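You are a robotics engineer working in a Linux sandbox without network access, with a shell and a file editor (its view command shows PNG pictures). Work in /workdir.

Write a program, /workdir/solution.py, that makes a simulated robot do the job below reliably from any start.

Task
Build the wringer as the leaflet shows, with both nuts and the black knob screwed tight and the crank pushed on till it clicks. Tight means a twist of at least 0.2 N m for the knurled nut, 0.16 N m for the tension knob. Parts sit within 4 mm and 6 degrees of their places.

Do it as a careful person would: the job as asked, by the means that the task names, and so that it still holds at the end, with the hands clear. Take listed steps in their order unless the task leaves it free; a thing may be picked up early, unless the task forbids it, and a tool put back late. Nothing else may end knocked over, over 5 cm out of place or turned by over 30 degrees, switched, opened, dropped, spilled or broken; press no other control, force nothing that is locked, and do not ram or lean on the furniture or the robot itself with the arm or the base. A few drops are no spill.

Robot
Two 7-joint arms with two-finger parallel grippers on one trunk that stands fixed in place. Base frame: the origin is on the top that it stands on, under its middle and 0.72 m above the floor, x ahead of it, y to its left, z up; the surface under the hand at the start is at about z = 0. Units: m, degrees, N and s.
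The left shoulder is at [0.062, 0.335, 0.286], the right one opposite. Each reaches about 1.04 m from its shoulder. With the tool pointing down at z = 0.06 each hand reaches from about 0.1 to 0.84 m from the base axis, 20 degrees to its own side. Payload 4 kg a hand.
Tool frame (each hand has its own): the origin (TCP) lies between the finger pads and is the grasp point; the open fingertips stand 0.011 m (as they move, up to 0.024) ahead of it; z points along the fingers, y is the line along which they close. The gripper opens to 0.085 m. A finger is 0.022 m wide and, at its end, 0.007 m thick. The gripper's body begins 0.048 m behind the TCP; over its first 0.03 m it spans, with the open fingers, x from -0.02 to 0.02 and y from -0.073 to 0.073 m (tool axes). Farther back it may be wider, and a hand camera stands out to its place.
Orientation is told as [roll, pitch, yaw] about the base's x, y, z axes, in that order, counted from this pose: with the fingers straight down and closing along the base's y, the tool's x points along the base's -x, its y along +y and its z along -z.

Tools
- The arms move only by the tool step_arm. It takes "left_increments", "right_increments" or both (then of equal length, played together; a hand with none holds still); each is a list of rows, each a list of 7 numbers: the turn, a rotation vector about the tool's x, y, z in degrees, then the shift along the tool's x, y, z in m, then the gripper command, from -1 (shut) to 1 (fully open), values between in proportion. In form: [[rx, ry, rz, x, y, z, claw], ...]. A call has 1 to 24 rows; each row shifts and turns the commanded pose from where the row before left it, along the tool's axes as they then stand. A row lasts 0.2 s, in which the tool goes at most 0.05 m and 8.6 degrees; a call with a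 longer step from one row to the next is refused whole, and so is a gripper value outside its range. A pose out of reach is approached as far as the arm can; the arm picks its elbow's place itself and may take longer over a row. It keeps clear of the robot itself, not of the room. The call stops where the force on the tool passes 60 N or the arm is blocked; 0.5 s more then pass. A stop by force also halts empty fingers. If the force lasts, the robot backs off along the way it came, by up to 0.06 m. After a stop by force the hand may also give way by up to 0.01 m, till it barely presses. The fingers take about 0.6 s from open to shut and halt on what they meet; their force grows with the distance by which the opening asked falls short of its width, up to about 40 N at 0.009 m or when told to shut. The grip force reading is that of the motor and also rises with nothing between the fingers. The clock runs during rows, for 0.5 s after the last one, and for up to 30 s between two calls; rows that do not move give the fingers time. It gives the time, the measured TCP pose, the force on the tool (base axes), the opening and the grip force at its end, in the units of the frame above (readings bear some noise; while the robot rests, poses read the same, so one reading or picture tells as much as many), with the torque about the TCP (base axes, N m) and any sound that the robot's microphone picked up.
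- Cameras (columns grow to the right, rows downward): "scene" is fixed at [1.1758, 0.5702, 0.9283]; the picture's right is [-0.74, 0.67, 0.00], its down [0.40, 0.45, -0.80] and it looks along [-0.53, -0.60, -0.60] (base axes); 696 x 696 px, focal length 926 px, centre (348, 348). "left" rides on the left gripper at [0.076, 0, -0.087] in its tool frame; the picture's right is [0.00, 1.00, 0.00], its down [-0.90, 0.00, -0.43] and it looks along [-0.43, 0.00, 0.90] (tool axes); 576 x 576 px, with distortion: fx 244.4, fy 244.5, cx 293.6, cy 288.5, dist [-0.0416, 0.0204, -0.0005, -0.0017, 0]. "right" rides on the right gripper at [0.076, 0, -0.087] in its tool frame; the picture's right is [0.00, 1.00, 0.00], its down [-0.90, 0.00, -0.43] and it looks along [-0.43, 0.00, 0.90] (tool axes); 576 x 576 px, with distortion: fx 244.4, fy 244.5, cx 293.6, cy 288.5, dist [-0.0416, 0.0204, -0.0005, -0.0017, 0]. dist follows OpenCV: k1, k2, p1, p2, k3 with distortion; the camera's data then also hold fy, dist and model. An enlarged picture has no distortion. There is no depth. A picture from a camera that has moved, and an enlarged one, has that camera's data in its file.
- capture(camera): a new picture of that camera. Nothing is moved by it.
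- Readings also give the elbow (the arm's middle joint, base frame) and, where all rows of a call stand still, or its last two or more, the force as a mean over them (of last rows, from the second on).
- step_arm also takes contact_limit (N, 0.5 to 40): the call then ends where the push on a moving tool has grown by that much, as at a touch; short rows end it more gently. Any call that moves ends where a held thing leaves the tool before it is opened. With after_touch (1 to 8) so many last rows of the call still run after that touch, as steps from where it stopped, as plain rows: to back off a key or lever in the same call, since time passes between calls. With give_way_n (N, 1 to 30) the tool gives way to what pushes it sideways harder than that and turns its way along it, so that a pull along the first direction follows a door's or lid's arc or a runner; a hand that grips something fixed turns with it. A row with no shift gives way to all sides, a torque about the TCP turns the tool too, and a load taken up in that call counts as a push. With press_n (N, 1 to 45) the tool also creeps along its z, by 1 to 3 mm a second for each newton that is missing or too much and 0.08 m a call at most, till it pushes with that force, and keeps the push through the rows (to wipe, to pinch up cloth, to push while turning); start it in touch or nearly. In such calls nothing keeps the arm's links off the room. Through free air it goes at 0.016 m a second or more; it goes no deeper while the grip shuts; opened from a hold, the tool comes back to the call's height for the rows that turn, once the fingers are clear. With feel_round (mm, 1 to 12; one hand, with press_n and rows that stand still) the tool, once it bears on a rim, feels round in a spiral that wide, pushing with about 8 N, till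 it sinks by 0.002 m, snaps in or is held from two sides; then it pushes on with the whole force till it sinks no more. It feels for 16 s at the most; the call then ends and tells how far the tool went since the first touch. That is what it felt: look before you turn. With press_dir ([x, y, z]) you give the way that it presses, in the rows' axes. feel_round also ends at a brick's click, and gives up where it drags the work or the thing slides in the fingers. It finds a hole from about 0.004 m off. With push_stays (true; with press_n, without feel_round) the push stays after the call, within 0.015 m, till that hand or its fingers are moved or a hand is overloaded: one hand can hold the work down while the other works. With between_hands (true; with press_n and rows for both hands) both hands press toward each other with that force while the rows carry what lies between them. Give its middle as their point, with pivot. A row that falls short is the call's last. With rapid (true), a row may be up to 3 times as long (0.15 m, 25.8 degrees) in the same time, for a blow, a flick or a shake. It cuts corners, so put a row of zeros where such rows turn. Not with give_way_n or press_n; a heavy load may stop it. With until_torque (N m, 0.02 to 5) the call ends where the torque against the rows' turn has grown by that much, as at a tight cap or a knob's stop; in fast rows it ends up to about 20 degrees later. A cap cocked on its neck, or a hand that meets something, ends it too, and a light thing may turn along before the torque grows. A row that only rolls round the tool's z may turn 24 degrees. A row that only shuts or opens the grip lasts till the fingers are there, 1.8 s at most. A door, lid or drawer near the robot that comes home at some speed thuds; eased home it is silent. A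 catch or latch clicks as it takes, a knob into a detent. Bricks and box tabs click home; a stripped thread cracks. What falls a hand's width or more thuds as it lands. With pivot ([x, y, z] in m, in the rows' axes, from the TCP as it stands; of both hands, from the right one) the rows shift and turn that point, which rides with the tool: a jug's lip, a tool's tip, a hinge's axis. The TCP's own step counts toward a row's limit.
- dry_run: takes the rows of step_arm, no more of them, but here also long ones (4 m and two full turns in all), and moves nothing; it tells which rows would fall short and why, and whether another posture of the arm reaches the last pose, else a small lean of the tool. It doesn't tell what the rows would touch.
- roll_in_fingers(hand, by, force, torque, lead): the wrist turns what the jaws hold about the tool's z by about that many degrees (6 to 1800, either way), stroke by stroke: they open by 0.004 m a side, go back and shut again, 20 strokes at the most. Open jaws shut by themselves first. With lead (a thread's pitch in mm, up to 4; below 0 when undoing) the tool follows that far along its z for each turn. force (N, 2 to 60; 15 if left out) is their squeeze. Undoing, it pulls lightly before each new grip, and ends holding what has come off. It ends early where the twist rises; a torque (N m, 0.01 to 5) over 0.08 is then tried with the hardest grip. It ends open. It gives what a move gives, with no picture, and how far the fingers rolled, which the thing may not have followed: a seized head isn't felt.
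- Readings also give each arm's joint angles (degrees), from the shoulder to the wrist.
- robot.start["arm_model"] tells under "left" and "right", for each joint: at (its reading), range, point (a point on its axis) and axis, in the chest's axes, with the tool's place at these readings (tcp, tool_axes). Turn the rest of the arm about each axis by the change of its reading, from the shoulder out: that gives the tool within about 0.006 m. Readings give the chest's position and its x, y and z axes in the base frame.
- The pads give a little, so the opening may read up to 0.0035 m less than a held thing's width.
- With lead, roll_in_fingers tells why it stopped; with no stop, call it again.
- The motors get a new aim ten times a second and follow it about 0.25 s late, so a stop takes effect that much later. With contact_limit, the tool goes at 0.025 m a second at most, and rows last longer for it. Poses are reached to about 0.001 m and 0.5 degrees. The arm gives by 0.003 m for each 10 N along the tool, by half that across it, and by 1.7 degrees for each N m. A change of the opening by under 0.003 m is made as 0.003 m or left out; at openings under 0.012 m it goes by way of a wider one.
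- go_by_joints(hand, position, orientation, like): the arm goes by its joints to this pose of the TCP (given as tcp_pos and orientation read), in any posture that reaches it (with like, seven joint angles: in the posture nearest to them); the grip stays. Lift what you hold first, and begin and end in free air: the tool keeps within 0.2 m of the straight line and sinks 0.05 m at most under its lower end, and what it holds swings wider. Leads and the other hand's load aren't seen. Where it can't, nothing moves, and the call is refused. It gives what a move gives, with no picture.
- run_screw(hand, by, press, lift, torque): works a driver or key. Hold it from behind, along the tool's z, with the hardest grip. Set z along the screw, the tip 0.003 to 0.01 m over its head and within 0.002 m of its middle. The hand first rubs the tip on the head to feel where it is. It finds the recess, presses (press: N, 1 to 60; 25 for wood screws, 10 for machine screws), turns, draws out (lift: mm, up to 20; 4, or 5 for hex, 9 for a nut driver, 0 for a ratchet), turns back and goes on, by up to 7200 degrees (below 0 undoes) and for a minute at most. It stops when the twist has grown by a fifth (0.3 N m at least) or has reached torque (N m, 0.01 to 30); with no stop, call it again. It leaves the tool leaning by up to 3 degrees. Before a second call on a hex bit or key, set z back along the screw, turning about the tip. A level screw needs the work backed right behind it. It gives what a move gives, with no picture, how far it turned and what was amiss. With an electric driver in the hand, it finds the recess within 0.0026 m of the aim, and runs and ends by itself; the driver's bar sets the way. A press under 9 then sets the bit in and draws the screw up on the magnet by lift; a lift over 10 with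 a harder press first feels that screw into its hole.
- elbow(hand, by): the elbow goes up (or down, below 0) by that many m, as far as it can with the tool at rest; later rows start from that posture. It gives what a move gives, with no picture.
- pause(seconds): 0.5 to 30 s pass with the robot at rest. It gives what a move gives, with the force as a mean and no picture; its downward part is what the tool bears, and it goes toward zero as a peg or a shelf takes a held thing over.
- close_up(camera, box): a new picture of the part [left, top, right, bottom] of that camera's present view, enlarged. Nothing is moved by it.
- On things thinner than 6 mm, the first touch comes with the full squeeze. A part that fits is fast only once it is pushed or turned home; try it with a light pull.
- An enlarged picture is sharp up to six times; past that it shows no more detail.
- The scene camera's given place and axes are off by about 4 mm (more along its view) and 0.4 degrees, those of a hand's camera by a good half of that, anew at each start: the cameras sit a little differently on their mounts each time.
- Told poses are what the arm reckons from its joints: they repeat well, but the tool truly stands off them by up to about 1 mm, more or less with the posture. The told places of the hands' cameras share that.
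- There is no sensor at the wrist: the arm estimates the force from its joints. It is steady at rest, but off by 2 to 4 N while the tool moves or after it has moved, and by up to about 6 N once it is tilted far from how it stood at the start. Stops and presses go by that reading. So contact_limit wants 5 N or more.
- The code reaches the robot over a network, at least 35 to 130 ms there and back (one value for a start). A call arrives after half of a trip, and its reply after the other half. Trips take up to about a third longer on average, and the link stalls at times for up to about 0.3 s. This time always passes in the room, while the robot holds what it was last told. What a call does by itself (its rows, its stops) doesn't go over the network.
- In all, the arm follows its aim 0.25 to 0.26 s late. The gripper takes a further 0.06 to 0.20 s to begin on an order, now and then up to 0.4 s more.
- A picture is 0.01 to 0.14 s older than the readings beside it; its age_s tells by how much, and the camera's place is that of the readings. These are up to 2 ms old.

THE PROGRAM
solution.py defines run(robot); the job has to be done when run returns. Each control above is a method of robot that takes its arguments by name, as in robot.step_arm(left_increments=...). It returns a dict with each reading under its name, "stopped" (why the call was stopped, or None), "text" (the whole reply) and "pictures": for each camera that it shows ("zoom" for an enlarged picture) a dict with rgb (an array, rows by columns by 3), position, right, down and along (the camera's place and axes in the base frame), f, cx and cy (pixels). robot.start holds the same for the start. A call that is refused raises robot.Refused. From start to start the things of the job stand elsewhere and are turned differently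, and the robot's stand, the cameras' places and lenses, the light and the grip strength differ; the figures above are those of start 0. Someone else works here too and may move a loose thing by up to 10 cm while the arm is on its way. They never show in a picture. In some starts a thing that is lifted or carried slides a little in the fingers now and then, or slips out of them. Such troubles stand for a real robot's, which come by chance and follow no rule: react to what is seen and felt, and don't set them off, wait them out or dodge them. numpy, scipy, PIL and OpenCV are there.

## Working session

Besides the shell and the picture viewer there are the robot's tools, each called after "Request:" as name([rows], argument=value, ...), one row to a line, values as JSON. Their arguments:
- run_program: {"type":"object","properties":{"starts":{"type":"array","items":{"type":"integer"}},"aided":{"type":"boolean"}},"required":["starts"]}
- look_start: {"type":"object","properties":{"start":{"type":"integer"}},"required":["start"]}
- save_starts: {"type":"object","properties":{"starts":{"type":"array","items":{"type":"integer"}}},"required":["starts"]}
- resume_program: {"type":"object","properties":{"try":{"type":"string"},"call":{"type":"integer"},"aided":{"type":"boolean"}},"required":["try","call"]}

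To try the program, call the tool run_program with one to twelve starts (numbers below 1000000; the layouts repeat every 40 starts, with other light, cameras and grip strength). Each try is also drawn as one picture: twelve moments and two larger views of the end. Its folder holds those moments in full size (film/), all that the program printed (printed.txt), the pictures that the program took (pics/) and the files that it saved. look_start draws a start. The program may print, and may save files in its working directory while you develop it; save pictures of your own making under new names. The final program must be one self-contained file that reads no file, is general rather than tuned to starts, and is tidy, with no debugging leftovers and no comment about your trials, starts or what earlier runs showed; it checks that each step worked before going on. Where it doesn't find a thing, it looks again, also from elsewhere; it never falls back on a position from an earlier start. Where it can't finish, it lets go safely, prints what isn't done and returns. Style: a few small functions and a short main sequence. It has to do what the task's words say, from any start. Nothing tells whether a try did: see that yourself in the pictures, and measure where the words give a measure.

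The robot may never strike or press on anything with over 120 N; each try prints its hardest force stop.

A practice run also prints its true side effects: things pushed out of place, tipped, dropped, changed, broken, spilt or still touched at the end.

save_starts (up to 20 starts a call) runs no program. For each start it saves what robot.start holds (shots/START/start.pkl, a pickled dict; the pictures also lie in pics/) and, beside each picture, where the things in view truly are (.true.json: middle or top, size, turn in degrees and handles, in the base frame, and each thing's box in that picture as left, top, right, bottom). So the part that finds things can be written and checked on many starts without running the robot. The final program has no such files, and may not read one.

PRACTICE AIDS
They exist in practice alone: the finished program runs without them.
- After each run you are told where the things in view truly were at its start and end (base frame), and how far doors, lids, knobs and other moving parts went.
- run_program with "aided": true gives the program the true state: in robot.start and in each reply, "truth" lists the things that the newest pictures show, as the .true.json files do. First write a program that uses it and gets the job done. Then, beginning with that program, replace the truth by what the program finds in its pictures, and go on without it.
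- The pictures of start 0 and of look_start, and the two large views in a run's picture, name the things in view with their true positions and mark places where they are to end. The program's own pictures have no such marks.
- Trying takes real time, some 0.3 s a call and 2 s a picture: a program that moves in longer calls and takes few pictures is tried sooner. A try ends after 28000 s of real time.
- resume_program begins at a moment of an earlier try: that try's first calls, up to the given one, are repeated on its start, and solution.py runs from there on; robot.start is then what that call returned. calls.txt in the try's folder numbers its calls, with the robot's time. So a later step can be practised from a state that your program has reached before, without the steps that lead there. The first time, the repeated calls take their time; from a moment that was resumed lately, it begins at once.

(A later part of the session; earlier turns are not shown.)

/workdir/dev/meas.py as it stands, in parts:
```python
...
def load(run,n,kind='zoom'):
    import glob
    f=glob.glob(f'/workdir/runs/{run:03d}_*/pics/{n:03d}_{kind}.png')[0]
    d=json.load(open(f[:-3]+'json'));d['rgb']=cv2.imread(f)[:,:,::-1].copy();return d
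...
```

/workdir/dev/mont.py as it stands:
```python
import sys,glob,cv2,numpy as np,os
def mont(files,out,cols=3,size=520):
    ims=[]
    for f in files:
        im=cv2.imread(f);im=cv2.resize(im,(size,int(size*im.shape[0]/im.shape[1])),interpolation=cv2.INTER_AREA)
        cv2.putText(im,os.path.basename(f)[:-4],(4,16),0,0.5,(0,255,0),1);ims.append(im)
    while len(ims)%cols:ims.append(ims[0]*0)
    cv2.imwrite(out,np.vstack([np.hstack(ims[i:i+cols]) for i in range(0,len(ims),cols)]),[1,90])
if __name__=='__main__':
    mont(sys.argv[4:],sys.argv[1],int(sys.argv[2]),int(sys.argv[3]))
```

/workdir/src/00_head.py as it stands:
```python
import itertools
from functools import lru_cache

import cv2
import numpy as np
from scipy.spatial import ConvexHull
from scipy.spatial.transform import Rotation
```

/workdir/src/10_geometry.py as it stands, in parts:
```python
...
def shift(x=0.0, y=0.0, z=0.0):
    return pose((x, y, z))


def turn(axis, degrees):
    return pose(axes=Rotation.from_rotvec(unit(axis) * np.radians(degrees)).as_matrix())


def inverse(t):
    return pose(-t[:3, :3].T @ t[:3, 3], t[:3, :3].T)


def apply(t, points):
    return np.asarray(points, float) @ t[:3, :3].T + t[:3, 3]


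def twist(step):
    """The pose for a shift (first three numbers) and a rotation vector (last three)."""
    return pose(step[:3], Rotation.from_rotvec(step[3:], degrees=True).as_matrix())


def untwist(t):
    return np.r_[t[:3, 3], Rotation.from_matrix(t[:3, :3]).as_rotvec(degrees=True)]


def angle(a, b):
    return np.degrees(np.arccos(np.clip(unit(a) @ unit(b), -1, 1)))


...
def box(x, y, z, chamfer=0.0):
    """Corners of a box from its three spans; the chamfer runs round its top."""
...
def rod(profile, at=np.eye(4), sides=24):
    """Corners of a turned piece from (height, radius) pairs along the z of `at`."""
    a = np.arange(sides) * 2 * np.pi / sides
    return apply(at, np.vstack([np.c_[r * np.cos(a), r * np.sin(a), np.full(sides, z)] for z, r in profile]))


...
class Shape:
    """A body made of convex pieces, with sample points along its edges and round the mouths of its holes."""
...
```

View /workdir/start0/pics/000_scene.png

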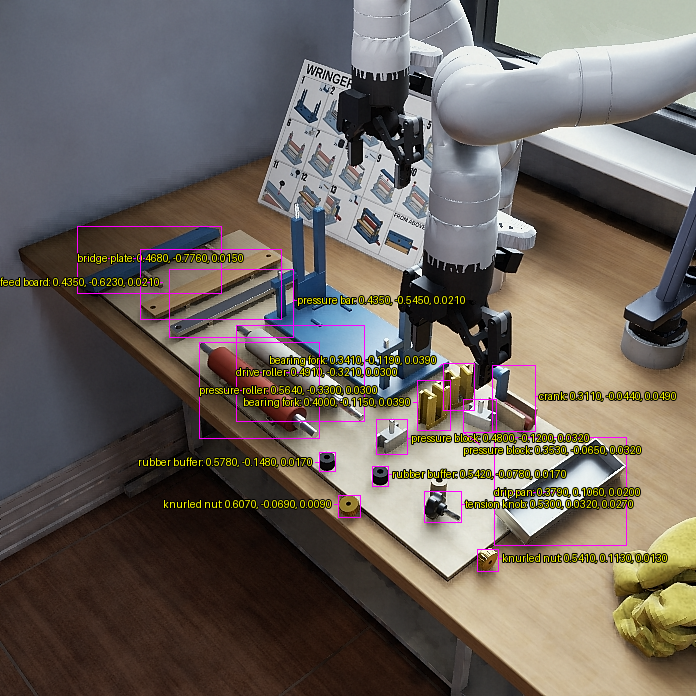

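```bash
cd /workdir && ls runs/004_start0/pics runs/005_start0/pics pics | head -120; cat shots/23/pics/*scene*.true.json | head -80; cat tab.py; cat dev/cal2.py
```

```text
pics:
m1.jpg
m2.jpg
m3.jpg
mont_a.jpg
mont_b.jpg

runs/004_start0/pics:
000_left.json
000_left.png
000_right.json
000_right.png
000_scene.json
000_scene.png
003_scene.json
003_scene.png
004_zoom.json
004_zoom.png
005_zoom.json
005_zoom.png
006_zoom.json
006_zoom.png
007_zoom.json
007_zoom.png
008_zoom.json
008_zoom.png
009_zoom.json
009_zoom.png
010_zoom.json
010_zoom.png
011_zoom.json
011_zoom.png

runs/005_start0/pics:
000_left.json
000_left.png
000_right.json
000_right.png
000_scene.json
000_scene.png
006_zoom.json
006_zoom.png
007_zoom.json
007_zoom.png
008_zoom.json
008_zoom.png
013_zoom.json
013_zoom.png
014_zoom.json
014_zoom.png
015_zoom.json
015_zoom.png
020_zoom.json
020_zoom.png
021_zoom.json
021_zoom.png
022_zoom.json
022_zoom.png
027_zoom.json
027_zoom.png
032_zoom.json
032_zoom.png
033_zoom.json
033_zoom.png
034_zoom.json
034_zoom.png
035_zoom.json
035_zoom.png
041_zoom.json
041_zoom.png
042_zoom.json
042_zoom.png
043_zoom.json
043_zoom.png
048_zoom.json
048_zoom.png
049_zoom.json
049_zoom.png
050_zoom.json
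050_zoom.png
055_zoom.json
055_zoom.png
056_zoom.json
056_zoom.png
057_zoom.json
057_zoom.png
058_zoom.json
058_zoom.png
{"time_s": 0.0, "things": [{"name": "drip pan", "centre": [0.398, 0.121, 0.021], "size": [0.2, 0.058, 0.024], "yaw": 163.0, "tilt": 0, "foot_top_z": [0.009, 0.033], "box": [499, 404, 623, 494]}, {"name": "drive roller", "centre": [0.541, -0.271, 0.03], "size": [0.042, 0.042, 0.3], "yaw": 180.0, "tilt": 90, "foot_top_z": [0.008, 0.052], "box": [232, 349, 376, 429]}, {"name": "pressure roller", "centre": [0.614, -0.28, 0.03], "size": [0.042, 0.042, 0.282], "yaw": 180.0, "tilt": 90, "foot_top_z": [0.008, 0.052], "box": [200, 371, 338, 453]}, {"name": "bearing fork", "centre": [0.45, -0.065, 0.039], "size": [0.022, 0.042, 0.06], "yaw": 90.0, "tilt": 0, "foot_top_z": [0.009, 0.069], "box": [424, 381, 453, 429]}, {"name": "pressure block", "centre": [0.538, -0.039, 0.032], "size": [0.022, 0.042, 0.045], "yaw": 180.0, "tilt": 0, "foot_top_z": [0.009, 0.054], "box": [404, 436, 437, 470]}, {"name": "rubber buffer", "centre": [0.632, -0.096, 0.017], "size": [0.022, 0.021, 0.016], "yaw": 42.0, "tilt": 0, "foot_top_z": [0.009, 0.025], "box": [344, 467, 359, 486]}, {"name": "bearing fork", "centre": [0.42, 0.004, 0.039], "size": [0.022, 0.042, 0.06], "yaw": 82.0, "tilt": 0, "foot_top_z": [0.009, 0.069], "box": [471, 389, 503, 437]}, {"name": "pressure block", "centre": [0.494, -0.019, 0.032], "size": [0.022, 0.042, 0.045], "yaw": -7.0, "tilt": 0, "foot_top_z": [0.009, 0.054], "box": [432, 425, 464, 459]}, {"name": "rubber buffer", "centre": [0.592, -0.045, 0.017], "size": [0.022, 0.021, 0.016], "yaw": -45.0, "tilt": 0, "foot_top_z": [0.009, 0.025], "box": [389, 466, 404, 485]}, {"name": "pressure bar", "centre": [0.485, -0.495, 0.021], "size": [0.272, 0.026, 0.008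], "yaw": 180.0, "tilt": 0, "foot_top_z": [0.017, 0.025], "box": [165, 290, 278, 368]}, {"name": "bridge plate", "centre": [0.485, -0.665, 0.024], "size": [0.28, 0.06, 0.014], "yaw": -180.0, "tilt": 0, "foot_top_z": [0.017, 0.031], "box": [95, 257, 228, 337]}, {"name": "feed board", "centre": [0.485, -0.573, 0.021], "size": [0.272, 0.046, 0.008], "yaw": 180.0, "tilt": 0, "foot_top_z": [0.017, 0.025], "box": [132, 275, 256, 353]}, {"name": "knurled nut", "centre": [0.625, 0.042, 0.017], "size": [0.027, 0.027, 0.015], "yaw": 81.0, "tilt": 0, "foot_top_z": [0.009, 0.024], "box": [425, 509, 447, 530]}, {"name": "knurled nut", "centre": [0.581, 0.147, 0.017], "size": [0.027, 0.027, 0.015], "yaw": 152.0, "tilt": 0, "foot_top_z": [0.009, 0.024], "box": [511, 526, 533, 548]}, {"name": "tension knob", "centre": [0.553, 0.045, 0.036], "size": [0.035, 0.035, 0.046], "yaw": 90.0, "tilt": 0, "foot_top_z": [0.013, 0.059], "box": [453, 460, 482, 484]}, {"name": "crank", "centre": [0.361, 0.006, 0.049], "size": [0.079, 0.021, 0.082], "yaw": -180.0, "tilt": 90, "foot_top_z": [0.009, 0.088], "box": [482, 358, 530, 417]}]}import json,glob,collections,pickle
T=collections.defaultdict(list)
for s in range(40):
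    th={}
    for c in ['scene','right','left']:
        try: d=json.load(open(f'shots/{s}/pics/000_{c}.true.json'))
        except: continue
        for t in d['things']:
            th[(t['name'],tuple(t['centre']))]=t
    for (n,c),t in th.items(): T[n].append((s,t))
for n,l in T.items():
    print('==',n,len(l),l[0][1]['size'], set(k for _,t in l for k in t))
    print('  '+' | '.join(f"{s}:{t['centre'][0]:.3f},{t['centre'][1]:.3f},{t['centre'][2]:.3f} y{t['yaw']:.0f} t{t['tilt']}" for s,t in l))
import os;os.environ['OMP_NUM_THREADS']=os.environ['OPENBLAS_NUM_THREADS']='1'
src=open('/workdir/dev/cal1.py').read().split("if __name__")[0];exec(src)
AY=turn(X,-90)
def fork(bx,y,zb,sx,zt,ch,lx,ly,lz):
    P=[box((-bx,bx),(-y,y),(0,zb))]
    for s in(1,-1):
        P+=[box((s*sx,s*bx),(-y,y),(zb,zt),ch)]+[box((s*bx,s*lx),(t*ly,t*y),(0,lz)) for t in(1,-1)]
    return Shape(P,bevel=.4,spacing=1.5)
def block(bx,y,zb,lx,ly,r,zt,ch):
    return Shape([box((-bx,bx),(-y,y),(0,zb)),rod([(zb,r),(zt-ch,r),(zt,r-ch)])]+[box((s*bx,s*lx),(t*ly,t*y),(0,zb)) for t in(1,-1) for s in(1,-1)],bevel=.3,spacing=1.5)
def buf(r,h,ri):return Shape([rod([(0,r),(h,r)])],[(shift(z=h),ri),(turn(X,180),ri)],spacing=1.5)
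def nut(r,rc,zc,h,ri):return Shape([rod([(0,rc),(zc,rc)]),rod([(zc,r),(h,r)])],[(shift(z=h),ri),(turn(X,180),ri)],spacing=1.5)
def knob(rs,zs,rn,zn,r,h,c0,c1):return Shape([rod([(0,rs-.7),(.7,rs),(zs,rs)]),rod([(zs,rn),(zn,rn)]),rod([(zn,r-c0),(zn+c0,r),(h-c1,r),(h,r-c1)])],spacing=1.5)
def pan(x,y,h,w,fl):return Shape([box((-x,x),(-y,y),(0,fl))]+[box((s*x,s*(x-w)),(-y,y),(fl,h)) for s in(1,-1)]+[box((-x+w,x-w),(s*y,s*(y-w)),(fl,h)) for s in(1,-1)],spacing=3)
def roller(r,yb,rc,yc,cc,ra,ya,rs=0,ys=0):
    return Shape([rod([(-yb,r-1),(1-yb,r),(yb-1,r),(yb,r-1)],AY,32),rod([(-yc,rc-cc),(cc-yc,rc),(yc-cc,rc),(yc,rc-cc)],AY),rod([(-ya,ra),(ya,ra)],AY)]+([rod([(ya,rs),(ys-.7,rs),(ys,rs-.7)],AY)] if rs else []),spacing=3)
def plate(x,y,h,hx,hy,r,rc=0,bev=.3):
    H=[(shift(-s*hx,s*hy,h),r) for s in(1,-1)]+([(shift(z=h),rc)] if rc else [])
    return Shape([box((-x,x),(-y,y),(0,h))],H,bevel=bev,spacing=3)
def crank(r,yh,ri,ax,ya,zt,zb,zh,rh,ye,c):
    arm=np.array([(s*a,y,z) for s in(1,-1) for y in(yh,ya) for a,z in((ax-c,zt),(ax-c*.3,zt-c*.3),(ax,zt-c),(ax,c-zb),(ax-c*.3,c*.3-zb),(ax-c,-zb))])
    return Shape([rod([(0,r),(yh,r)],AY),arm,rod([(ya,rh),(ye-3,rh),(ye,rh-2)],shift(z=-zh)@AY)],[(turn(X,90),ri)],spacing=1.5)
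def cradle(xi,xo,y0,y1,h):return Shape([box((s*xi,s*xo),(y0,y1),(0,h)) for s in(1,-1)],bevel=.4)
def board(x0,x1,y0,y1):return Shape([box((x0,x1),(y0,y1),(0,9))],bevel=.4,spacing=6)
L=lambda r,*n:add(r,n,'left');Rr=lambda r,*n:add(r,n,'right')
def ob(name,build,par,T,pp,sig=(.6,.6,.3,.2,.2,.6),fix=()):objs[name]=dict(build=build,par=par,free=[k for k in par if k not in fix],T=T,sig=list(sig),pics=pp)
ob('fork',fork,dict(bx=14.2,y=11,zb=12,sx=5.6,zt=60,ch=2.5,lx=21,ly=6.8,lz=57),shift(400,-115,9),L(5,6,15,32)+L(6,29)+Rr(5,42),fix=('zt',))
ob('block',block,dict(bx=14.2,y=11,zb=22,lx=21,ly=6.8,r=4,zt=45,ch=1),shift(480,-120,9),L(5,7,13,33)+L(6,26,32))
ob('block2',block,dict(bx=14.2,y=11,zb=22,lx=21,ly=6.8,r=4,zt=45,ch=1),shift(353,-65,9)@turn(Z,107),L(5,8,34)+L(6,25,31))
ob('buf',buf,dict(r=10.7,h=16,ri=4.5),shift(542,-78,9),L(5,14,35))
ob('buf2',buf,dict(r=10.7,h=16,ri=4.5),shift(578,-148,9),L(5,35)+L(6,26))
ob('stand',buf,dict(r=10,h=24,ri=4.5),shift(503,-5,9),L(5,20,22,35))
ob('nut',nut,dict(r=13.5,rc=7,zc=5,h=15,ri=3),shift(541,113,13.5)@turn(Z,-2)@turn(X,-90)@shift(z=-7.5),L(5,21),sig=(.5,.5,.5,2,2,.01),fix=('h',))
ob('knob',knob,dict(rs=3,zs=23,rn=7,zn=31,r=17,h=46,c0=1.5,c1=2.5),shift(530,32,26.5)@turn(Z,97)@turn(X,-90)@shift(z=-23),L(5,20),sig=(.5,.5,.5,2,2,.01))
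ob('pan',pan,dict(x=29,y=100,h=24,w=2,fl=2),shift(379,106,20)@turn(Z,88)@turn(Y,15)@shift(z=-12),L(5,27),sig=(.5,.5,.5,1,1,1),fix=('fl',))
ob('drive',roller,dict(r=21,yb=102,rc=9,yc=113,cc=2,ra=5,ya=141,rs=4,ys=159),shift(491,-330,30),Rr(5,48,49,50,41)+L(6,26,32),sig=(.5,.5,.5,.2,.01,.2))
ob('press',roller,dict(r=21,yb=102,rc=9,yc=113,cc=2,ra=5,ya=141),shift(564,-330,30),Rr(5,48,49,50)+L(6,26),sig=(.5,.5,.5,.2,.01,.2))
ob('bar',plate,dict(x=13,y=136,h=8,hx=0,hy=125,r=4.7),shift(435,-545,17)@turn(Z,90),Rr(5,55,56,57)+Rr(6,45,61),fix=('hx',))
ob('feed',plate,dict(x=23,y=136,h=8,hx=0,hy=125,r=4.7),shift(435,-623,17)@turn(Z,90),Rr(5,55,56,58)+Rr(6,45,61),fix=('hx',))
ob('bridge',plate,dict(x=30,y=140,h=14,hx=23,hy=125,r=3.7,rc=3,bev=1.0),shift(468,-776,15.5)@turn(Z,93)@turn(Y,-17)@shift(z=-7),Rr(5,55,58)+Rr(6,61,62),sig=(.5,.5,.5,1,1,1),fix=('bev',))
ob('crank',crank,dict(r=10.5,yh=18,ri=4.3,ax=10,ya=26,zt=11,zb=68,zh=58,rh=9.5,ye=82,c=4),shift(311,-85,77),L(5,8,34)+L(6,25,31)+Rr(6,37),sig=(.5,.5,.5,.5,.5,.5))
ob('cradle',cradle,dict(xi=11.5,xo=16.5,y0=-28,y1=30,h=34),shift(311,-40,9),L(5,8,34)+L(6,25,31)+Rr(6,37),sig=(.5,.01,.1,.1,.1,.1))
cams['left']=np.array([-1.77,-0.95,-0.16,-0.06,0.28,-0.1]);cams['right']=np.array([1.25,0.04,4.0,-0.07,0.01,0.09])
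def show(ks,out):sheet([draw(pics[k],[(o['sh'],o['T']) for o in objs.values()]) for k in ks],out)
if __name__=='__main__':
    calibrate(objs,pics,cams,[(3,0),(2.5,1),(2.5,1),(2,1),(1.5,1),(1,1),(.8,1),(.6,1)])
    show(['5_32','5_33','5_20','5_21','5_22','5_27','6_25','6_31','6_62'],'/workdir/pics/m1.jpg')
    import pickle;pickle.dump(({k:(o['par'],o['T']) for k,o in objs.items()},cams),open('/workdir/dev/cal2.pkl','wb'))
```

```bash
cd /workdir && python3 dev/mont.py pics/m1.jpg 3 560 runs/004_start0/pics/00[4-9]_zoom.png; cat dev/cal1.py; cat dev/kin.py; sed -n 50,100p solution.py; head -c 3000 runs/007_start23/printed.txt
```

```text
exec(open('/workdir/dev/calib.py').read())
def frame(px0,px,py,pz0,pz,xi,xo,yi,yo,zs,zt,ch,sx,sy,sr,sz,ax,az0,az1,ayi,ayo,lx0,lx1,gx,gy,gr,gz,rx0,rx1,ry0,ry1,rz,ey0,ey1,ex,bev):
    P=[box((px0,px),(-py,py),(pz0,pz),1.2)]
    for s in(1,-1):
        y=(s*yi,s*yo)
        P+=[box((-xo,xo),y,(pz,zs)),box((xi,xo),y,(zs,zt),ch),box((-xi,-xo),y,(zs,zt),ch),rod([(zt,sr),(sz-1,sr),(sz,sr-1)],shift(-s*sx,s*sy)),
            box((xo,ax),(s*ayi,s*ayo),(az0,az1)),box((lx0,lx1),(s*ayi,s*ayo),(pz,az0)),rod([(az1,gr),(gz-1,gr),(gz,gr-1)],shift(gx,s*gy)),box((-ex,ex),(s*ey0,s*ey1),(pz,rz),1)]
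        P+=[box((t*rx0,t*rx1),(s*ry0,s*ry1),(pz,rz),1) for t in(1,-1)]
    return Shape(P,bevel=bev,spacing=3)
FP=dict(px0=-60,px=84,py=148,pz0=9,pz=21,xi=15,xo=31,yi=119,yo=131,zs=75,zt=196,ch=2,sx=23,sy=125,sr=3,sz=222,ax=78,az0=86,az1=97,ayi=119,ayo=131,lx0=56,lx1=68,gx=62,gy=125,gr=4,gz=112,rx0=31,rx1=36,ry0=58,ry1=82,rz=25,ey0=102,ey1=107,ex=12,bev=0.4)
pics={}
def add(run,ns,h):
    for n in ns:pics[f'{run}_{n}']=Pic(run,n,h)
    return [f'{run}_{n}' for n in ns]
fp=add(5,[41,42,43,48],'right')+add(6,[23,24,29,30],'left')+add(6,[40,41,42,45,46,47,50,51,52,55,56,57],'right')
objs={'frame':dict(build=frame,par=FP,free=[k for k in FP if k not in('bev','pz0')],T=shift(350,-330,0),sig=[2,2,.3,.05,.05,.2],pics=fp)}
cams={'left':np.zeros(6),'right':np.zeros(6)}
if __name__=='__main__':
    calibrate(objs,pics,cams,[(5,0),(4,0),(3,0),(3,0),(2.5,1),(2,1),(1.5,1),(1,1),(.8,1),(.6,1)])
    o=objs['frame'];sheet([draw(pics[k],[(o['sh'],o['T'])]) for k in['5_41','5_42','6_23','6_29','6_45','6_56']],'/workdir/pics/m1.jpg')
    for k,p in pics.items():print(k,p.e)
import numpy as np,pickle
from scipy.spatial.transform import Rotation as Rot
def zero_model(m):
    q=np.radians(m['at']);P=np.array(m['point']);A=np.array(m['axis']);A/=np.linalg.norm(A,axis=1)[:,None]
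    t=np.array(m['tcp']);T=np.array(m['tool_axes']).T
    for i in range(7):
        R=Rot.from_rotvec(-A[i]*q[i]).as_matrix()
        P[i+1:]=(P[i+1:]-P[i])@R.T+P[i];A[i+1:]=A[i+1:]@R.T;t=R@(t-P[i])+P[i];T=R@T
    return P,A,t,T
if __name__=='__main__':
  np.set_printoptions(precision=4,suppress=True)
  for s in (0,5):
    d=pickle.load(open(f'shots/{s}/start.pkl','rb'))
    for h in('left','right'):
        P,A,t,T=zero_model(d['arm_model'][h]);print(h,np.c_[P,A],t,T,sep='\n')
  for s in range(40):
    d=pickle.load(open(f'shots/{s}/start.pkl','rb'))
    print(s,d['left_tcp_pos'],d['right_tcp_pos'],d['right_joint angles'],d['pictures']['scene']['position'],d['pictures']['scene']['f'],d['pictures']['right']['f'],d['chest position'])
        for i in range(0,len(rows),24):
            s.last=s.r.step_arm(**{s.h+'_increments':rows[i:i+24]},**k)
            if s.last['stopped']: print('stopped',s.last['stopped']);break
        if 'out of reach' in s.last['text']:print([l for l in s.last['text'].split('\n') if 'out of' in l])
        return s.last
    def posture(s,p,R):
        w=np.array(p)-0.31*R[:,2]-s.ch.P[0];a=np.arctan2(w[1],w[0])*s.ch.A[0][2]
        return s.ch.ik(np.array(p),R,[a,0.4,0,1.5,0,1.2,0])
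    def jump(s,p,R):
        q,ok=s.posture(p,R)
        try:s.last=s.r.go_by_joints(hand=s.h,position=[float(x) for x in p],orientation=[float(x) for x in R2rpy(R)],like=[float(x) for x in np.degrees(q)])
        except s.r.Refused as e: print('refused',e,np.degrees(q),ok);return False
        print('jump',np.array(p),s.last[s.h+'_tcp_pos'],np.degrees(q).round(1),ok,s.last[s.h+'_joint angles'],s.last['time']);return True
    def zoom(s,target,half):
        p,R=s.pose();c=R.T@(np.array(target)-p)-CAM
        v=np.array([c[1],-0.9023*c[0]-0.431*c[2],-0.431*c[0]+0.9023*c[2]])
        u=293.6+244.4*v[0]/v[2];w=288.5+244.4*v[1]/v[2];h=max(48,244.4*half/v[2])
        u=np.clip(u,h,575-h);w=np.clip(w,h,575-h)
        r=s.r.close_up(camera=s.h,box=[int(u-h),int(w-h),int(u+h),int(w+h)]);return r['pictures']['zoom']
def run(robot):
    L=Arm(robot,'left');R=Arm(robot,'right')
    L.jump([0.3,0.45,0.3],down(180))
    R.jump([0.25,-0.05,0.3],down(180));R.go([0.22,-0.1,0.1],down(180))
    def s(tag,rows,**k):
        r=robot.step_arm(right_increments=rows,**k);R.last=r
        print(tag,r['time'],r['right_tcp_pos'],r['right_orientation'],r['right_force'],r['right_grip_width'],r['right_gripper_force'],r['stopped']);return r
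    for i in range(3):s('zero',[[0,0,0,0,0,0,1]])
    for i in range(2):
        s('fwd',[[0,0,0,0.04,0,0,1]]*3);s('zero',[[0,0,0,0,0,0,1]]);s('back',[[0,0,0,-0.04,0,0,1]]*3);s('zero',[[0,0,0,0,0,0,1]]*3)
    for i in range(5):s('tiny',[[0,0,0,0.0003,0,0,1]])
    for i in range(3):s('tinyback',[[0,0,0,-0.0003,0,0,1]])
    for g in(0.5,0,-0.5,-0.7,-1):s(f'grip{g}',[[0,0,0,0,0,0,g]])
    r=s('touch',[[0,0,0,0,0,0.01,-1]]*10,contact_limit=8);print(r['text'])
    for i in range(2):s('zero',[[0,0,0,0,0,0,-1]]*2)
    s('push',[[0,0,0,0,0,0.003,-1]])
    for i in range(2):s('zero',[[0,0,0,0,0,0,-1]]*2)
    s('push',[[0,0,0,0,0,0.003,-1]]);s('up',[[0,0,0,0,0,-0.003,-1]]);s('up',[[0,0,0,0,0,-0.02,-1]])
    r=s('touch slow',[[0,0,0,0,0,0.001,-1]]*24,contact_limit=6)
    r=s('press',[[0,0,0,0,0,0,-1]]*10,press_n=15);print(r['text'])
    s('zero',[[0,0,0,0,0,0,-1]]*2);s('up',[[0,0,0,0,0,-0.04,-1]]*2)
    print(robot.dry_run(right_increments=[[0,0,0,0.5,0,0,1]]))
jump [0.3  0.45 0.3 ] [0.3003, 0.4502, 0.3002] [-26.9  -4.2   0.  112.   -0.   72.2  26.9] True [-23.0, -4.5, 3.6, 112.1, 0.2, 72.1, 26.6] 6.5
jump [ 0.25 -0.05  0.3 ] [0.2499, -0.0498, 0.2996] [ 55.6   5.3   0.  102.4  -0.   72.3 -55.6] True [54.3, 5.3, -1.4, 102.4, 0.0, 72.2, -55.6] 16.8
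zero 19.4 [0.2203, -0.1012, 0.1009] [0.3, 0.2, -179.9] [-0.9, -0.3, 1.0] 0.0852 0.0 None
zero 20.2 [0.2202, -0.1013, 0.1008] [0.3, 0.2, -179.9] [-0.7, -0.4, 1.1] 0.0852 0.1 None
zero 21.0 [0.2202, -0.1013, 0.1008] [0.3, 0.2, -179.9] [-0.8, -0.4, 1.1] 0.0852 0.2 None
fwd 22.3 [0.3409, -0.1011, 0.1009] [0.3, 0.1, -179.9] [-0.7, -0.2, -0.5] 0.0852 0.1 None
zero 23.1 [0.3407, -0.1012, 0.101] [0.3, 0.2, -179.9] [-0.7, -0.4, -0.4] 0.0852 0.1 None
back 24.2 [0.22, -0.1011, 0.1003] [0.3, 0.4, -179.9] [0.6, -0.3, 0.1] 0.0852 0.0 None
zero 25.4 [0.2204, -0.1011, 0.1004] [0.3, 0.2, -179.9] [0.9, -0.4, 0.2] 0.0852 0.1 None
fwd 26.6 [0.3406, -0.1015, 0.1004] [0.3, -0.1, -179.9] [-1.3, 0.5, 0.5] 0.0852 0.1 None
zero 27.4 [0.3405, -0.1011, 0.1007] [0.3, 0.2, -179.9] [-1.2, -0.3, 0.0] 0.0852 0.0 None
back 28.5 [0.2201, -0.1015, 0.1004] [0.3, 0.4, -179.9] [0.7, -0.8, -0.2] 0.0852 0.0 None
zero 29.7 [0.2205, -0.1014, 0.1005] [0.3, 0.2, -179.9] [0.2, -0.4, 0.2] 0.0852 0.1 None
tiny 30.5 [0.2205, -0.1014, 0.1005] [0.3, 0.2, -179.9] [0.1, -0.3, 0.3] 0.0852 0.1 None
tiny 31.3 [0.2211, -0.1008, 0.1004] [0.3, 0.2, -179.9] [-0.7, -0.8, 0.5] 0.0852 0.1 None
tiny 32.1 [0.221, -0.1008, 0.1004] [0.3, 0.2, -179.9] [-0.6, -0.9, 0.6] 0.0852 0.1 None
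tiny 32.8 [0.2211, -0.1008, 0.1004] [0.3, 0.2, -179.9] [-0.7, -0.9, 0.4] 0.0852 0.0 None
tiny 33.6 [0.221, -0.1008, 0.1004] [0.3, 0.2, -179.9] [-0.6, -0.6, 0.5] 0.0852 0.0 None
tinyback 34.4 [0.221, -0.1008, 0.1004] [0.3, 0.2, -179.9] [-0.5, -0.7, 0.4] 0.0852 0.1 None
tinyback 35.1 [0.221, -0.1008, 0.1004] [0.3, 0.2, -179.9] [-0.9, -0.6, 0.3] 0.0852 0.1 None
tinyback 35.9 [0.221, -0.1008, 0.1004] [0.3, 0.2, -179.9] [-0.8, -0.7, 0.6] 0.0852 0.1 None
grip0.5 37.1 [0.221, -0.1008, 0.1003] [0.3, 0.2, -179.9] [-0.5, -0.6, 0.6] 0.064 0.1 None
grip0 38.3 [0.221, -0.1008, 0.1003] [0.3, 0.2, -179.9] [-0.6, -0.7, 0.4] 0.042 0.0 None
grip-0.5 39.5 [0.221, -0.1008, 0.1003] [0.3, 0.2, -179.9] [-0.6, -0.7, 0.5] 0.0211 0.0 None
grip-0.7 40.5 [0.221, -0.1007, 0.1002] [0.3, 0.2, -179.9] [-0.7, -0.6, 0.6] 0.0132 0.1 None
grip-1 41.5 [0.221, -0.1007, 0.1002] [0.3, 0.2, -179.9] [-0.6, -0.8, 0.4] 0.0 29.9 None
touch 45.5 [0.2213, -0.1009, 0.024] [0.3, 0.1, -179.9] [1.1, -0.1, 1.9] 0.0 29.7 stopped in row 9 (right hand): the force on the tool changed by as much as was asked; the commanded pose now lies on the row's line, as far along as the tool got
time: 45.5
left_tcp_pos: [0.3002, 0.45, 0.2998]
left_orientation: [0.0, 0.1, 179.9]
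left_force: [0.4, -2.1, 0.5]
left_ft_torque: [0.46, 0.0, -0.02]
left_grip_width: 0.0852
left_gripper_force: 0.1
left_joint angles: [-23.0, -4.4, 3.6, 112.2, 0.2, 72.1, 26.6]
left_elbow: [0.0289, 0.323, 0.705]
right_tcp_pos: [0.2213, -0.1009,
```

View /workdir/pics/m1.jpg

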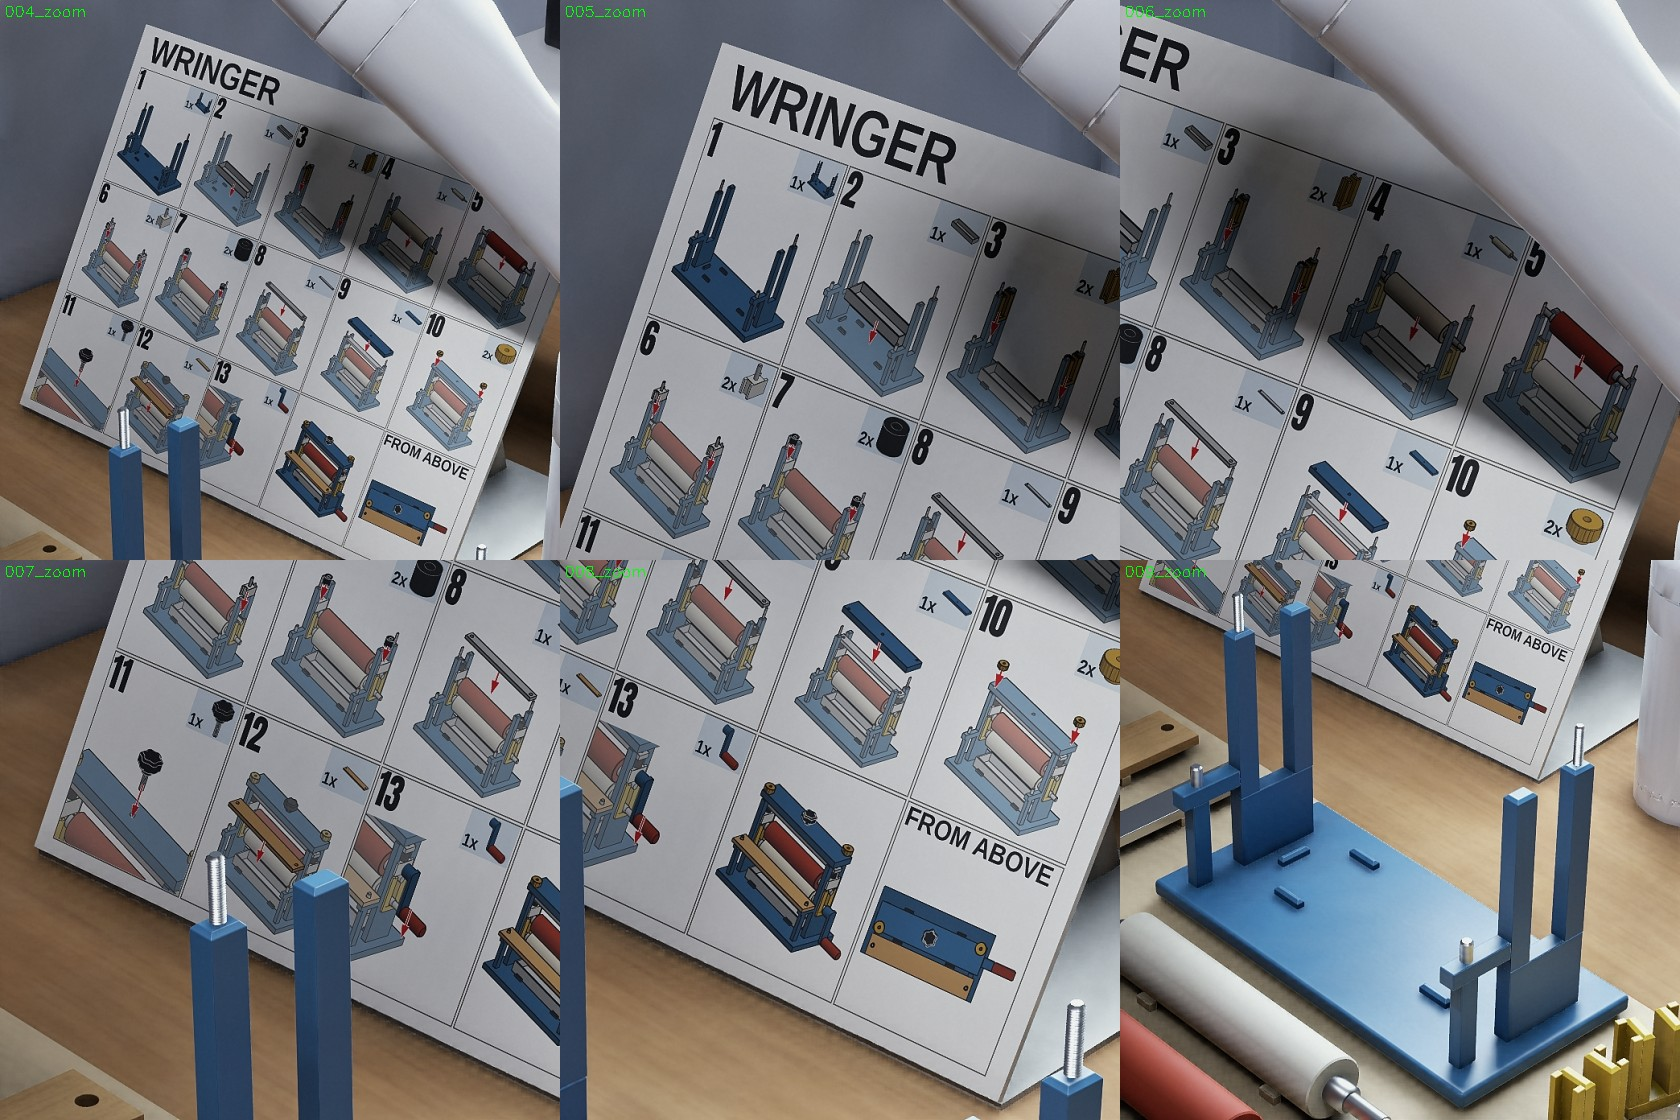

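```bash
cd /workdir && cat > src/20_parts.py <<'EOF'
# ---------------------------------------------------------------- the kit (each shape stands as it does in the wringer)

SIDES = (1, -1)
ALONG_Y = turn(X, -90)


def frame_shape():
    pieces = [box((-60, 85.5), (-148.5, 148.5), (11, 23.5), 1.2)]
    for s in SIDES:
        y = (s * 119, s * 131)
        pieces += [box((-31, 31), y, (23.5, 78)), box((15, 31), y, (78, 199), 2), box((-31, -15), y, (78, 199), 2),
                   box((31, 78), y, (88.5, 100.5)), box((57, 69), y, (23.5, 88.5)),
                   rod([(199, 3), (224, 3), (225, 2)], shift(-s * 23, s * 125), 12),
                   rod([(100.5, 3.9), (114, 3.9), (115, 2.9)], shift(62, s * 125), 12),
                   box((-12, 12), (s * 101, s * 106), (23.5, 28), 1)]
        pieces += [box((t * 31, t * 35.5), (s * 58, s * 82), (23.5, 28), 1) for t in SIDES]
    return Shape(pieces, bevel=0.4, spacing=3)


def pan_shape():
    walls = [box((s * 27.3, s * 29), (-100, 100), (2, 24)) for s in SIDES]
    walls += [box((-27.3, 27.3), (s * 98.3, s * 100), (2, 24)) for s in SIDES]
    return Shape([box((-29, 29), (-100, 100), (0, 2))] + walls, spacing=4)


def lips(height):
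    return [box((s * 14.6, s * 21), (t * 6.6, t * 11), (0, height)) for s in SIDES for t in SIDES]


def roller_shape(*extra):
    return Shape([rod([(-97.3, 20), (-96.3, 21), (96.3, 21), (97.3, 20)], ALONG_Y),
                  rod([(-112.8, 7), (-110.8, 9), (110.8, 9), (112.8, 7)], ALONG_Y, 16),
                  rod([(-141, 6), (141, 6)], ALONG_Y, 16), *extra], spacing=4)


def plate_shape(half_width, half_length, height, holes, bevel):
    mouths = [(shift(x, y, height), radius) for x, y, radius in holes]
    return Shape([box((-half_width, half_width), (-half_length, half_length), (0, height))], mouths, bevel, spacing=4)


def crank_shape():
    outline = ((6.2, 10), (9, 8.8), (10.2, 6), (10.2, -63.5), (9, -66.3), (6.2, -67.5))
    arm = np.array([(s * x, y, z) for s in SIDES for y in (19.2, 25.8) for x, z in outline])
    return Shape([rod([(0, 10.5), (19.2, 10.5)], ALONG_Y), arm,
                  rod([(25.8, 10.6), (78.5, 10.6), (81.5, 8.6)], shift(z=-58.4) @ ALONG_Y)], [(turn(X, 90), 5.15)])


FRAME = frame_shape()
BOARD = Shape([box((-74, 245), (-429, 431), (0, 9))], bevel=0.4, spacing=6)
STAND = Shape([rod([(9, 11.2), (35, 11.2)], shift(153, 325))], [(shift(153, 325, 35), 5)])
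CRADLE = Shape([box((s * 11 - 39.7, s * 17 - 39.7), (257, 323), (9, 40.5)) for s in SIDES], bevel=0.4)
PAN = pan_shape()
FORK = Shape([box((-14.6, 14.6), (-11, 11), (0, 8.5))] + lips(60)
             + [box((s * 6.5, s * 14.6), (-11, 11), (8.5, 60), 1.9) for s in SIDES], bevel=0.4)
DRIVE = roller_shape(rod([(141, 4.8), (158.3, 4.8), (159, 4.1)], ALONG_Y, 16))
ROLLER = roller_shape()
BLOCK = Shape([box((-14.6, 14.6), (-11, 11), (0, 21.8)), rod([(21.8, 4), (43.8, 4), (45, 2.8)], sides=16)] + lips(21.8),
              bevel=0.3, spacing=1.5)
BUFFER = Shape([rod([(0, 11), (16, 11)])], [(shift(z=16), 4.5), (turn(X, 180), 4.5)], spacing=1.5)
BAR = plate_shape(13, 136, 8, [(0, s * 125, 4.55) for s in SIDES], 0.3)
BRIDGE = plate_shape(30, 140, 14, [(-s * 23, s * 125, 3.3) for s in SIDES] + [(0, 0, 4.2)], 1)
NUT = Shape([rod([(0, 7.7), (5, 7.7)]), rod([(5, 13.5), (15, 13.5)])], [(shift(z=15), 3.3), (turn(X, 180), 3.3)], spacing=1.5)
KNOB = Shape([rod([(0, 2.8), (0.7, 3.5), (24, 3.5)], sides=16), rod([(24, 7.7), (31, 7.7)]),
              rod([(31, 17), (32.5, 18.5), (43, 18.5), (46, 15.5)])], spacing=1.5)
FEED = plate_shape(23, 136, 8, [(0, s * 125, 4.3) for s in SIDES], 0.3)
CRANK = crank_shape()
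EOF
cat > dev/phys_lib.py <<'EOF'
import pickle
np.set_printoptions(precision=1,suppress=True,linewidth=160)
DOWN=np.diag([-1.,1.,-1.])
def down(p,yaw): return shift(*p)@turn(Z,yaw)@pose(axes=DOWN)
def posture(tool,s):
    w=tool[:3,3]-309.5*tool[:3,2]-np.array([60,s*330,285.8]);d=np.linalg.norm(w)
    if not 243<d<735:return None
    bend=np.degrees(np.arccos((d*d-420.8**2-314.4**2)/(2*420.8*314.4)))
    az=np.degrees(np.arctan2(w[1],w[0]));lean=angle(w,Z)-np.degrees(np.arccos((d*d+420.8**2-314.4**2)/(2*420.8*d)))
    rest=(turn(Z,az)@turn(Y,lean+bend))[:3,:3].T@tool[:3,:3]@np.diag([-1,-1,1])
    a,b,c=Rotation.from_matrix(rest).as_euler('ZYZ',degrees=True)
    return np.array([-s*az,lean,0,bend,s*a,b,s*c])
def tip(w):return 11+np.sqrt(57.5**2-(37-(85.4-w)/2)**2)-44
class Hand:
    def __init__(s,robot,side):s.robot,s.side,s.reply,s.opening=robot,side,robot.start,85.;s.s=1 if side=='left' else -1
    def get(s,k):return s.reply[f'{s.side}_{k}']
    @property
    def pose(s):return pose(np.array(s.get('tcp_pos'))*1000,Rotation.from_euler('xyz',s.get('orientation'),degrees=True).as_matrix()@DOWN)
    def log(s,tag):print(f"{tag:14s} t={s.reply['time']}",s.pose[:3,3],s.get('orientation'),'F',s.get('force'),'T',s.get('ft_torque'),'w',round(s.get('grip_width')*1000,1),s.get('gripper_force'),(s.reply['stopped'] or '')[:70],[l for l in s.reply['text'].split('\n') if 'sound' in l or 'heard' in l or 'reach' in l or 'microphone' in l])
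    def step(s,rows,**k):
        s.reply=s.robot.step_arm(**{s.side+'_increments':[[float(x) for x in r] for r in rows]},**k);return s.reply
    def move(s,target,speed=45,**k):
        now=s.pose;d=untwist(inverse(now)@target);n=int(max(1,np.ceil(np.linalg.norm(d[:3])/speed),np.ceil(np.linalg.norm(d[3:])/8)))
        rows=[[*(d[3:]/n),*(twist(d*i/n)[:3,:3].T@d[:3]/n/1000),s.opening/42.5-1] for i in range(n)]
        for i in range(0,n,24):
            if s.step(rows[i:i+24],**k)['stopped']:return False
        return True
    def settle(s,target):
        for i in range(3):
            s.move(target,20)
            if np.abs(untwist(inverse(s.pose)@target)*[1,1,1,2,2,2]).max()<0.5:break
    def grip(s,w):s.opening=w;s.step([[0]*6+[w/42.5-1]])
    def jump(s,t):
        q=posture(t,s.s)
        s.reply=s.robot.go_by_joints(hand=s.side,position=[float(x) for x in t[:3,3]/1000],orientation=[float(x) for x in Rotation.from_matrix(t[:3,:3]@DOWN).as_euler('xyz',degrees=True)],like=[float(x) for x in q])
    def travel(s,t,h=340):
        a=s.pose;s.move(shift(z=max(0,h-a[2,3]))@a);up=shift(z=max(0,h-t[2,3]))@t
        q=posture(up,s.s);q0=np.array(s.get('joint angles'));d=untwist(up@inverse(s.pose))
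        if abs(q[6]-q0[6])>120:s.jump(up)
        else:s.move(up)
        s.move(t)
    def zoom(s,target,half):
        c=apply(inverse(s.pose),target)-[76,0,-87]
        v=np.array([c[1],-0.9023*c[0]-0.431*c[2],-0.431*c[0]+0.9023*c[2]])
        u=293.6+244.4*v[0]/v[2];w=288.5+244.4*v[1]/v[2];h=min(280,max(48,244.4*half/v[2]))
        u=np.clip(u,h,575-h);w=np.clip(w,h,575-h)
        return s.robot.close_up(camera=s.side,box=[int(u-h),int(w-h),int(u+h),int(w+h)])
def scene(robot,target,half):
    c=SCENE;v=np.array([c['right'],c['down'],c['along']])@(np.array(target)/1000-c['position']);u,w=c['cx']+c['f']*v[0]/v[2],c['cy']+c['f']*v[1]/v[2];h=max(58,c['f']*half/1000/v[2])
    r=robot.close_up(camera='scene',box=[int(u-h),int(w-h),int(u+h),int(w+h)])
    for t in r.get('truth',{}).get('things',[]) if isinstance(r.get('truth'),dict) else r.get('truth',[]):
        p=np.array(t['centre'])*1000
        if np.linalg.norm(p-target)<half:print('      truth',t['name'],p-F[:3,3],t['yaw'],t['tilt'])
    return r
EOF
python3 - <<'EOF'
import pickle
d=pickle.load(open('/workdir/shots/23/start.pkl','rb'))
c=d['pictures']['scene'];print({k:v for k,v in c.items() if k!='rgb'});print(d.keys())
EOF
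cat > dev/phys1.py <<'EOF'
F=shift(400,-280,0)
def pick(h,part,grasp,w0,tag,lift=340):
    t=part@grasp;h.opening=w0
    h.travel(t@shift(z=-70));h.settle(t@shift(z=-30));h.move(t,5,contact_limit=8);h.log(tag+' down');h.grip(0);h.log(tag+' grip')
    h.move(shift(z=30)@h.pose,10);h.log(tag+' lift')
def place(h,seat,grasp,entry,w1,tag,over=3,limit=10,half=45,focus=None):
    t=F@seat@grasp;h.travel(shift(z=entry+25)@t,h=max(340,t[2,3]+entry+25));h.settle(shift(z=entry+6)@t);h.log(tag+' hover')
    h.zoom(apply(shift(z=entry)@F@seat,focus if focus is not None else [0,0,0]),half)
    h.move(shift(z=-over)@t,5,contact_limit=limit);h.log(tag+' in');print('      left to go',h.pose[:3,3]-t[:3,3])
    if w1:
        h.grip(w1);h.move(shift(z=entry+30)@t,15,contact_limit=10);h.log(tag+' out')
def G(z,yaw,w,x=0,y=0):return down((x,y,z+tip(w)),yaw)
def run(robot):
    global SCENE
    SCENE=robot.start['pictures']['scene']
    L,R=Hand(robot,'left'),Hand(robot,'right')
    L.jump(down((300,450,300),180))
    g=G(7,-90,58);pick(R,shift(398,121,9)@turn(Z,73-180),g,85,'pan');place(R,shift(z=23.5),g,6,70,'pan',focus=[0,100,0]);scene(robot,apply(F,[0,0,60]),170)
    g=G(50,180,22)
    for p,yaw,s in(((450,-65,9),0,-1),((420,4,9),-8,1)):
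        pick(R,shift(*p)@turn(Z,yaw),g,40,'fork');place(R,shift(0,s*125,78),g,121,30,'fork');scene(robot,apply(F,[0,s*125,130]),80)
    g=G(-10,-90,42)
    for x,z in((541,92.5),(614,134.5)):
        pick(R,shift(x,-280,30),g,58,'roller');place(R,shift(z=z),g,205-z,55,'roller',focus=[0,125,0]);scene(robot,apply(F,[0,0,100]),170)
    g=G(11,180,22)
    for p,yaw,s in(((538,-39,9),90,-1),((494,-19,9),83,1)):
        pick(R,shift(*p)@turn(Z,yaw),g,40,'block');place(R,shift(0,s*125,140.5),g,58.5,28,'block');scene(robot,apply(F,[0,s*125,160]),80)
    g=G(4,180,22)
    for p,s in(((632,-96,9),-1),((592,-45,9),1)):
        pick(R,shift(*p),g,40,'buffer');place(R,shift(0,s*125,162.5),g,30,28,'buffer');scene(robot,apply(F,[0,s*125,180]),80)
    g=G(-3,-90,26,y=-20);pick(R,shift(485,-495,17)@turn(Z,-90),g,42,'bar');place(R,shift(z=178.5),g,22,40,'bar',focus=[0,125,0]);scene(robot,apply(F,[0,0,180]),170)
    g=G(-1,-90,60,y=-20);pick(R,shift(485,-665,17)@turn(Z,-90),g,80,'bridge');place(R,shift(z=199),g,26,75,'bridge',focus=[0,125,0]);scene(robot,apply(F,[0,0,180]),170)
EOF
cat src/00_head.py src/10_geometry.py src/20_parts.py dev/phys_lib.py dev/phys1.py > solution.py && time python3 -c "
exec(open('solution.py').read())
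print(posture(down((250,-50,300),180),-1),posture(down((300,450,300),180),1))
for n in 'FRAME PAN FORK DRIVE BLOCK BUFFER NUT KNOB CRANK BAR BRIDGE'.split():print(n,len(eval(n).samples),len(eval(n).planes))
"
```

```text
{'position': array([1.1668, 0.3191, 0.7841]), 'right': array([-0.6138,  0.7894,  0.    ]), 'down': array([ 0.4881,  0.3795, -0.786 ]), 'along': array([-0.6205, -0.4825, -0.6183]), 'f': 701.6, 'cx': 348.0, 'cy': 348.0, 'age_s': 0.105}
dict_keys(['stopped', 'text', 'time', 'left_tcp_pos', 'left_orientation', 'left_force', 'left_ft_torque', 'left_grip_width', 'left_gripper_force', 'left_joint angles', 'left_elbow', 'right_tcp_pos', 'right_orientation', 'right_force', 'right_ft_torque', 'right_grip_width', 'right_gripper_force', 'right_joint angles', 'right_elbow', 'chest position', 'chest axes', 'pictures', 'arm_model'])
[ 55.8   5.3   0.  102.4   0.   72.4 -55.8] [-26.6  -4.2   0.  112.    0.   72.2  26.6]
FRAME 2872 250
PAN 416 30
FORK 590 50
DRIVE 1856 176
BLOCK 608 64
BUFFER 408 26
NUT 408 52
KNOB 1000 134
CRANK 1234 90
BAR 352 6
BRIDGE 428 6
real	0m0.799s
user	0m1.081s
sys	0m0.104s
```

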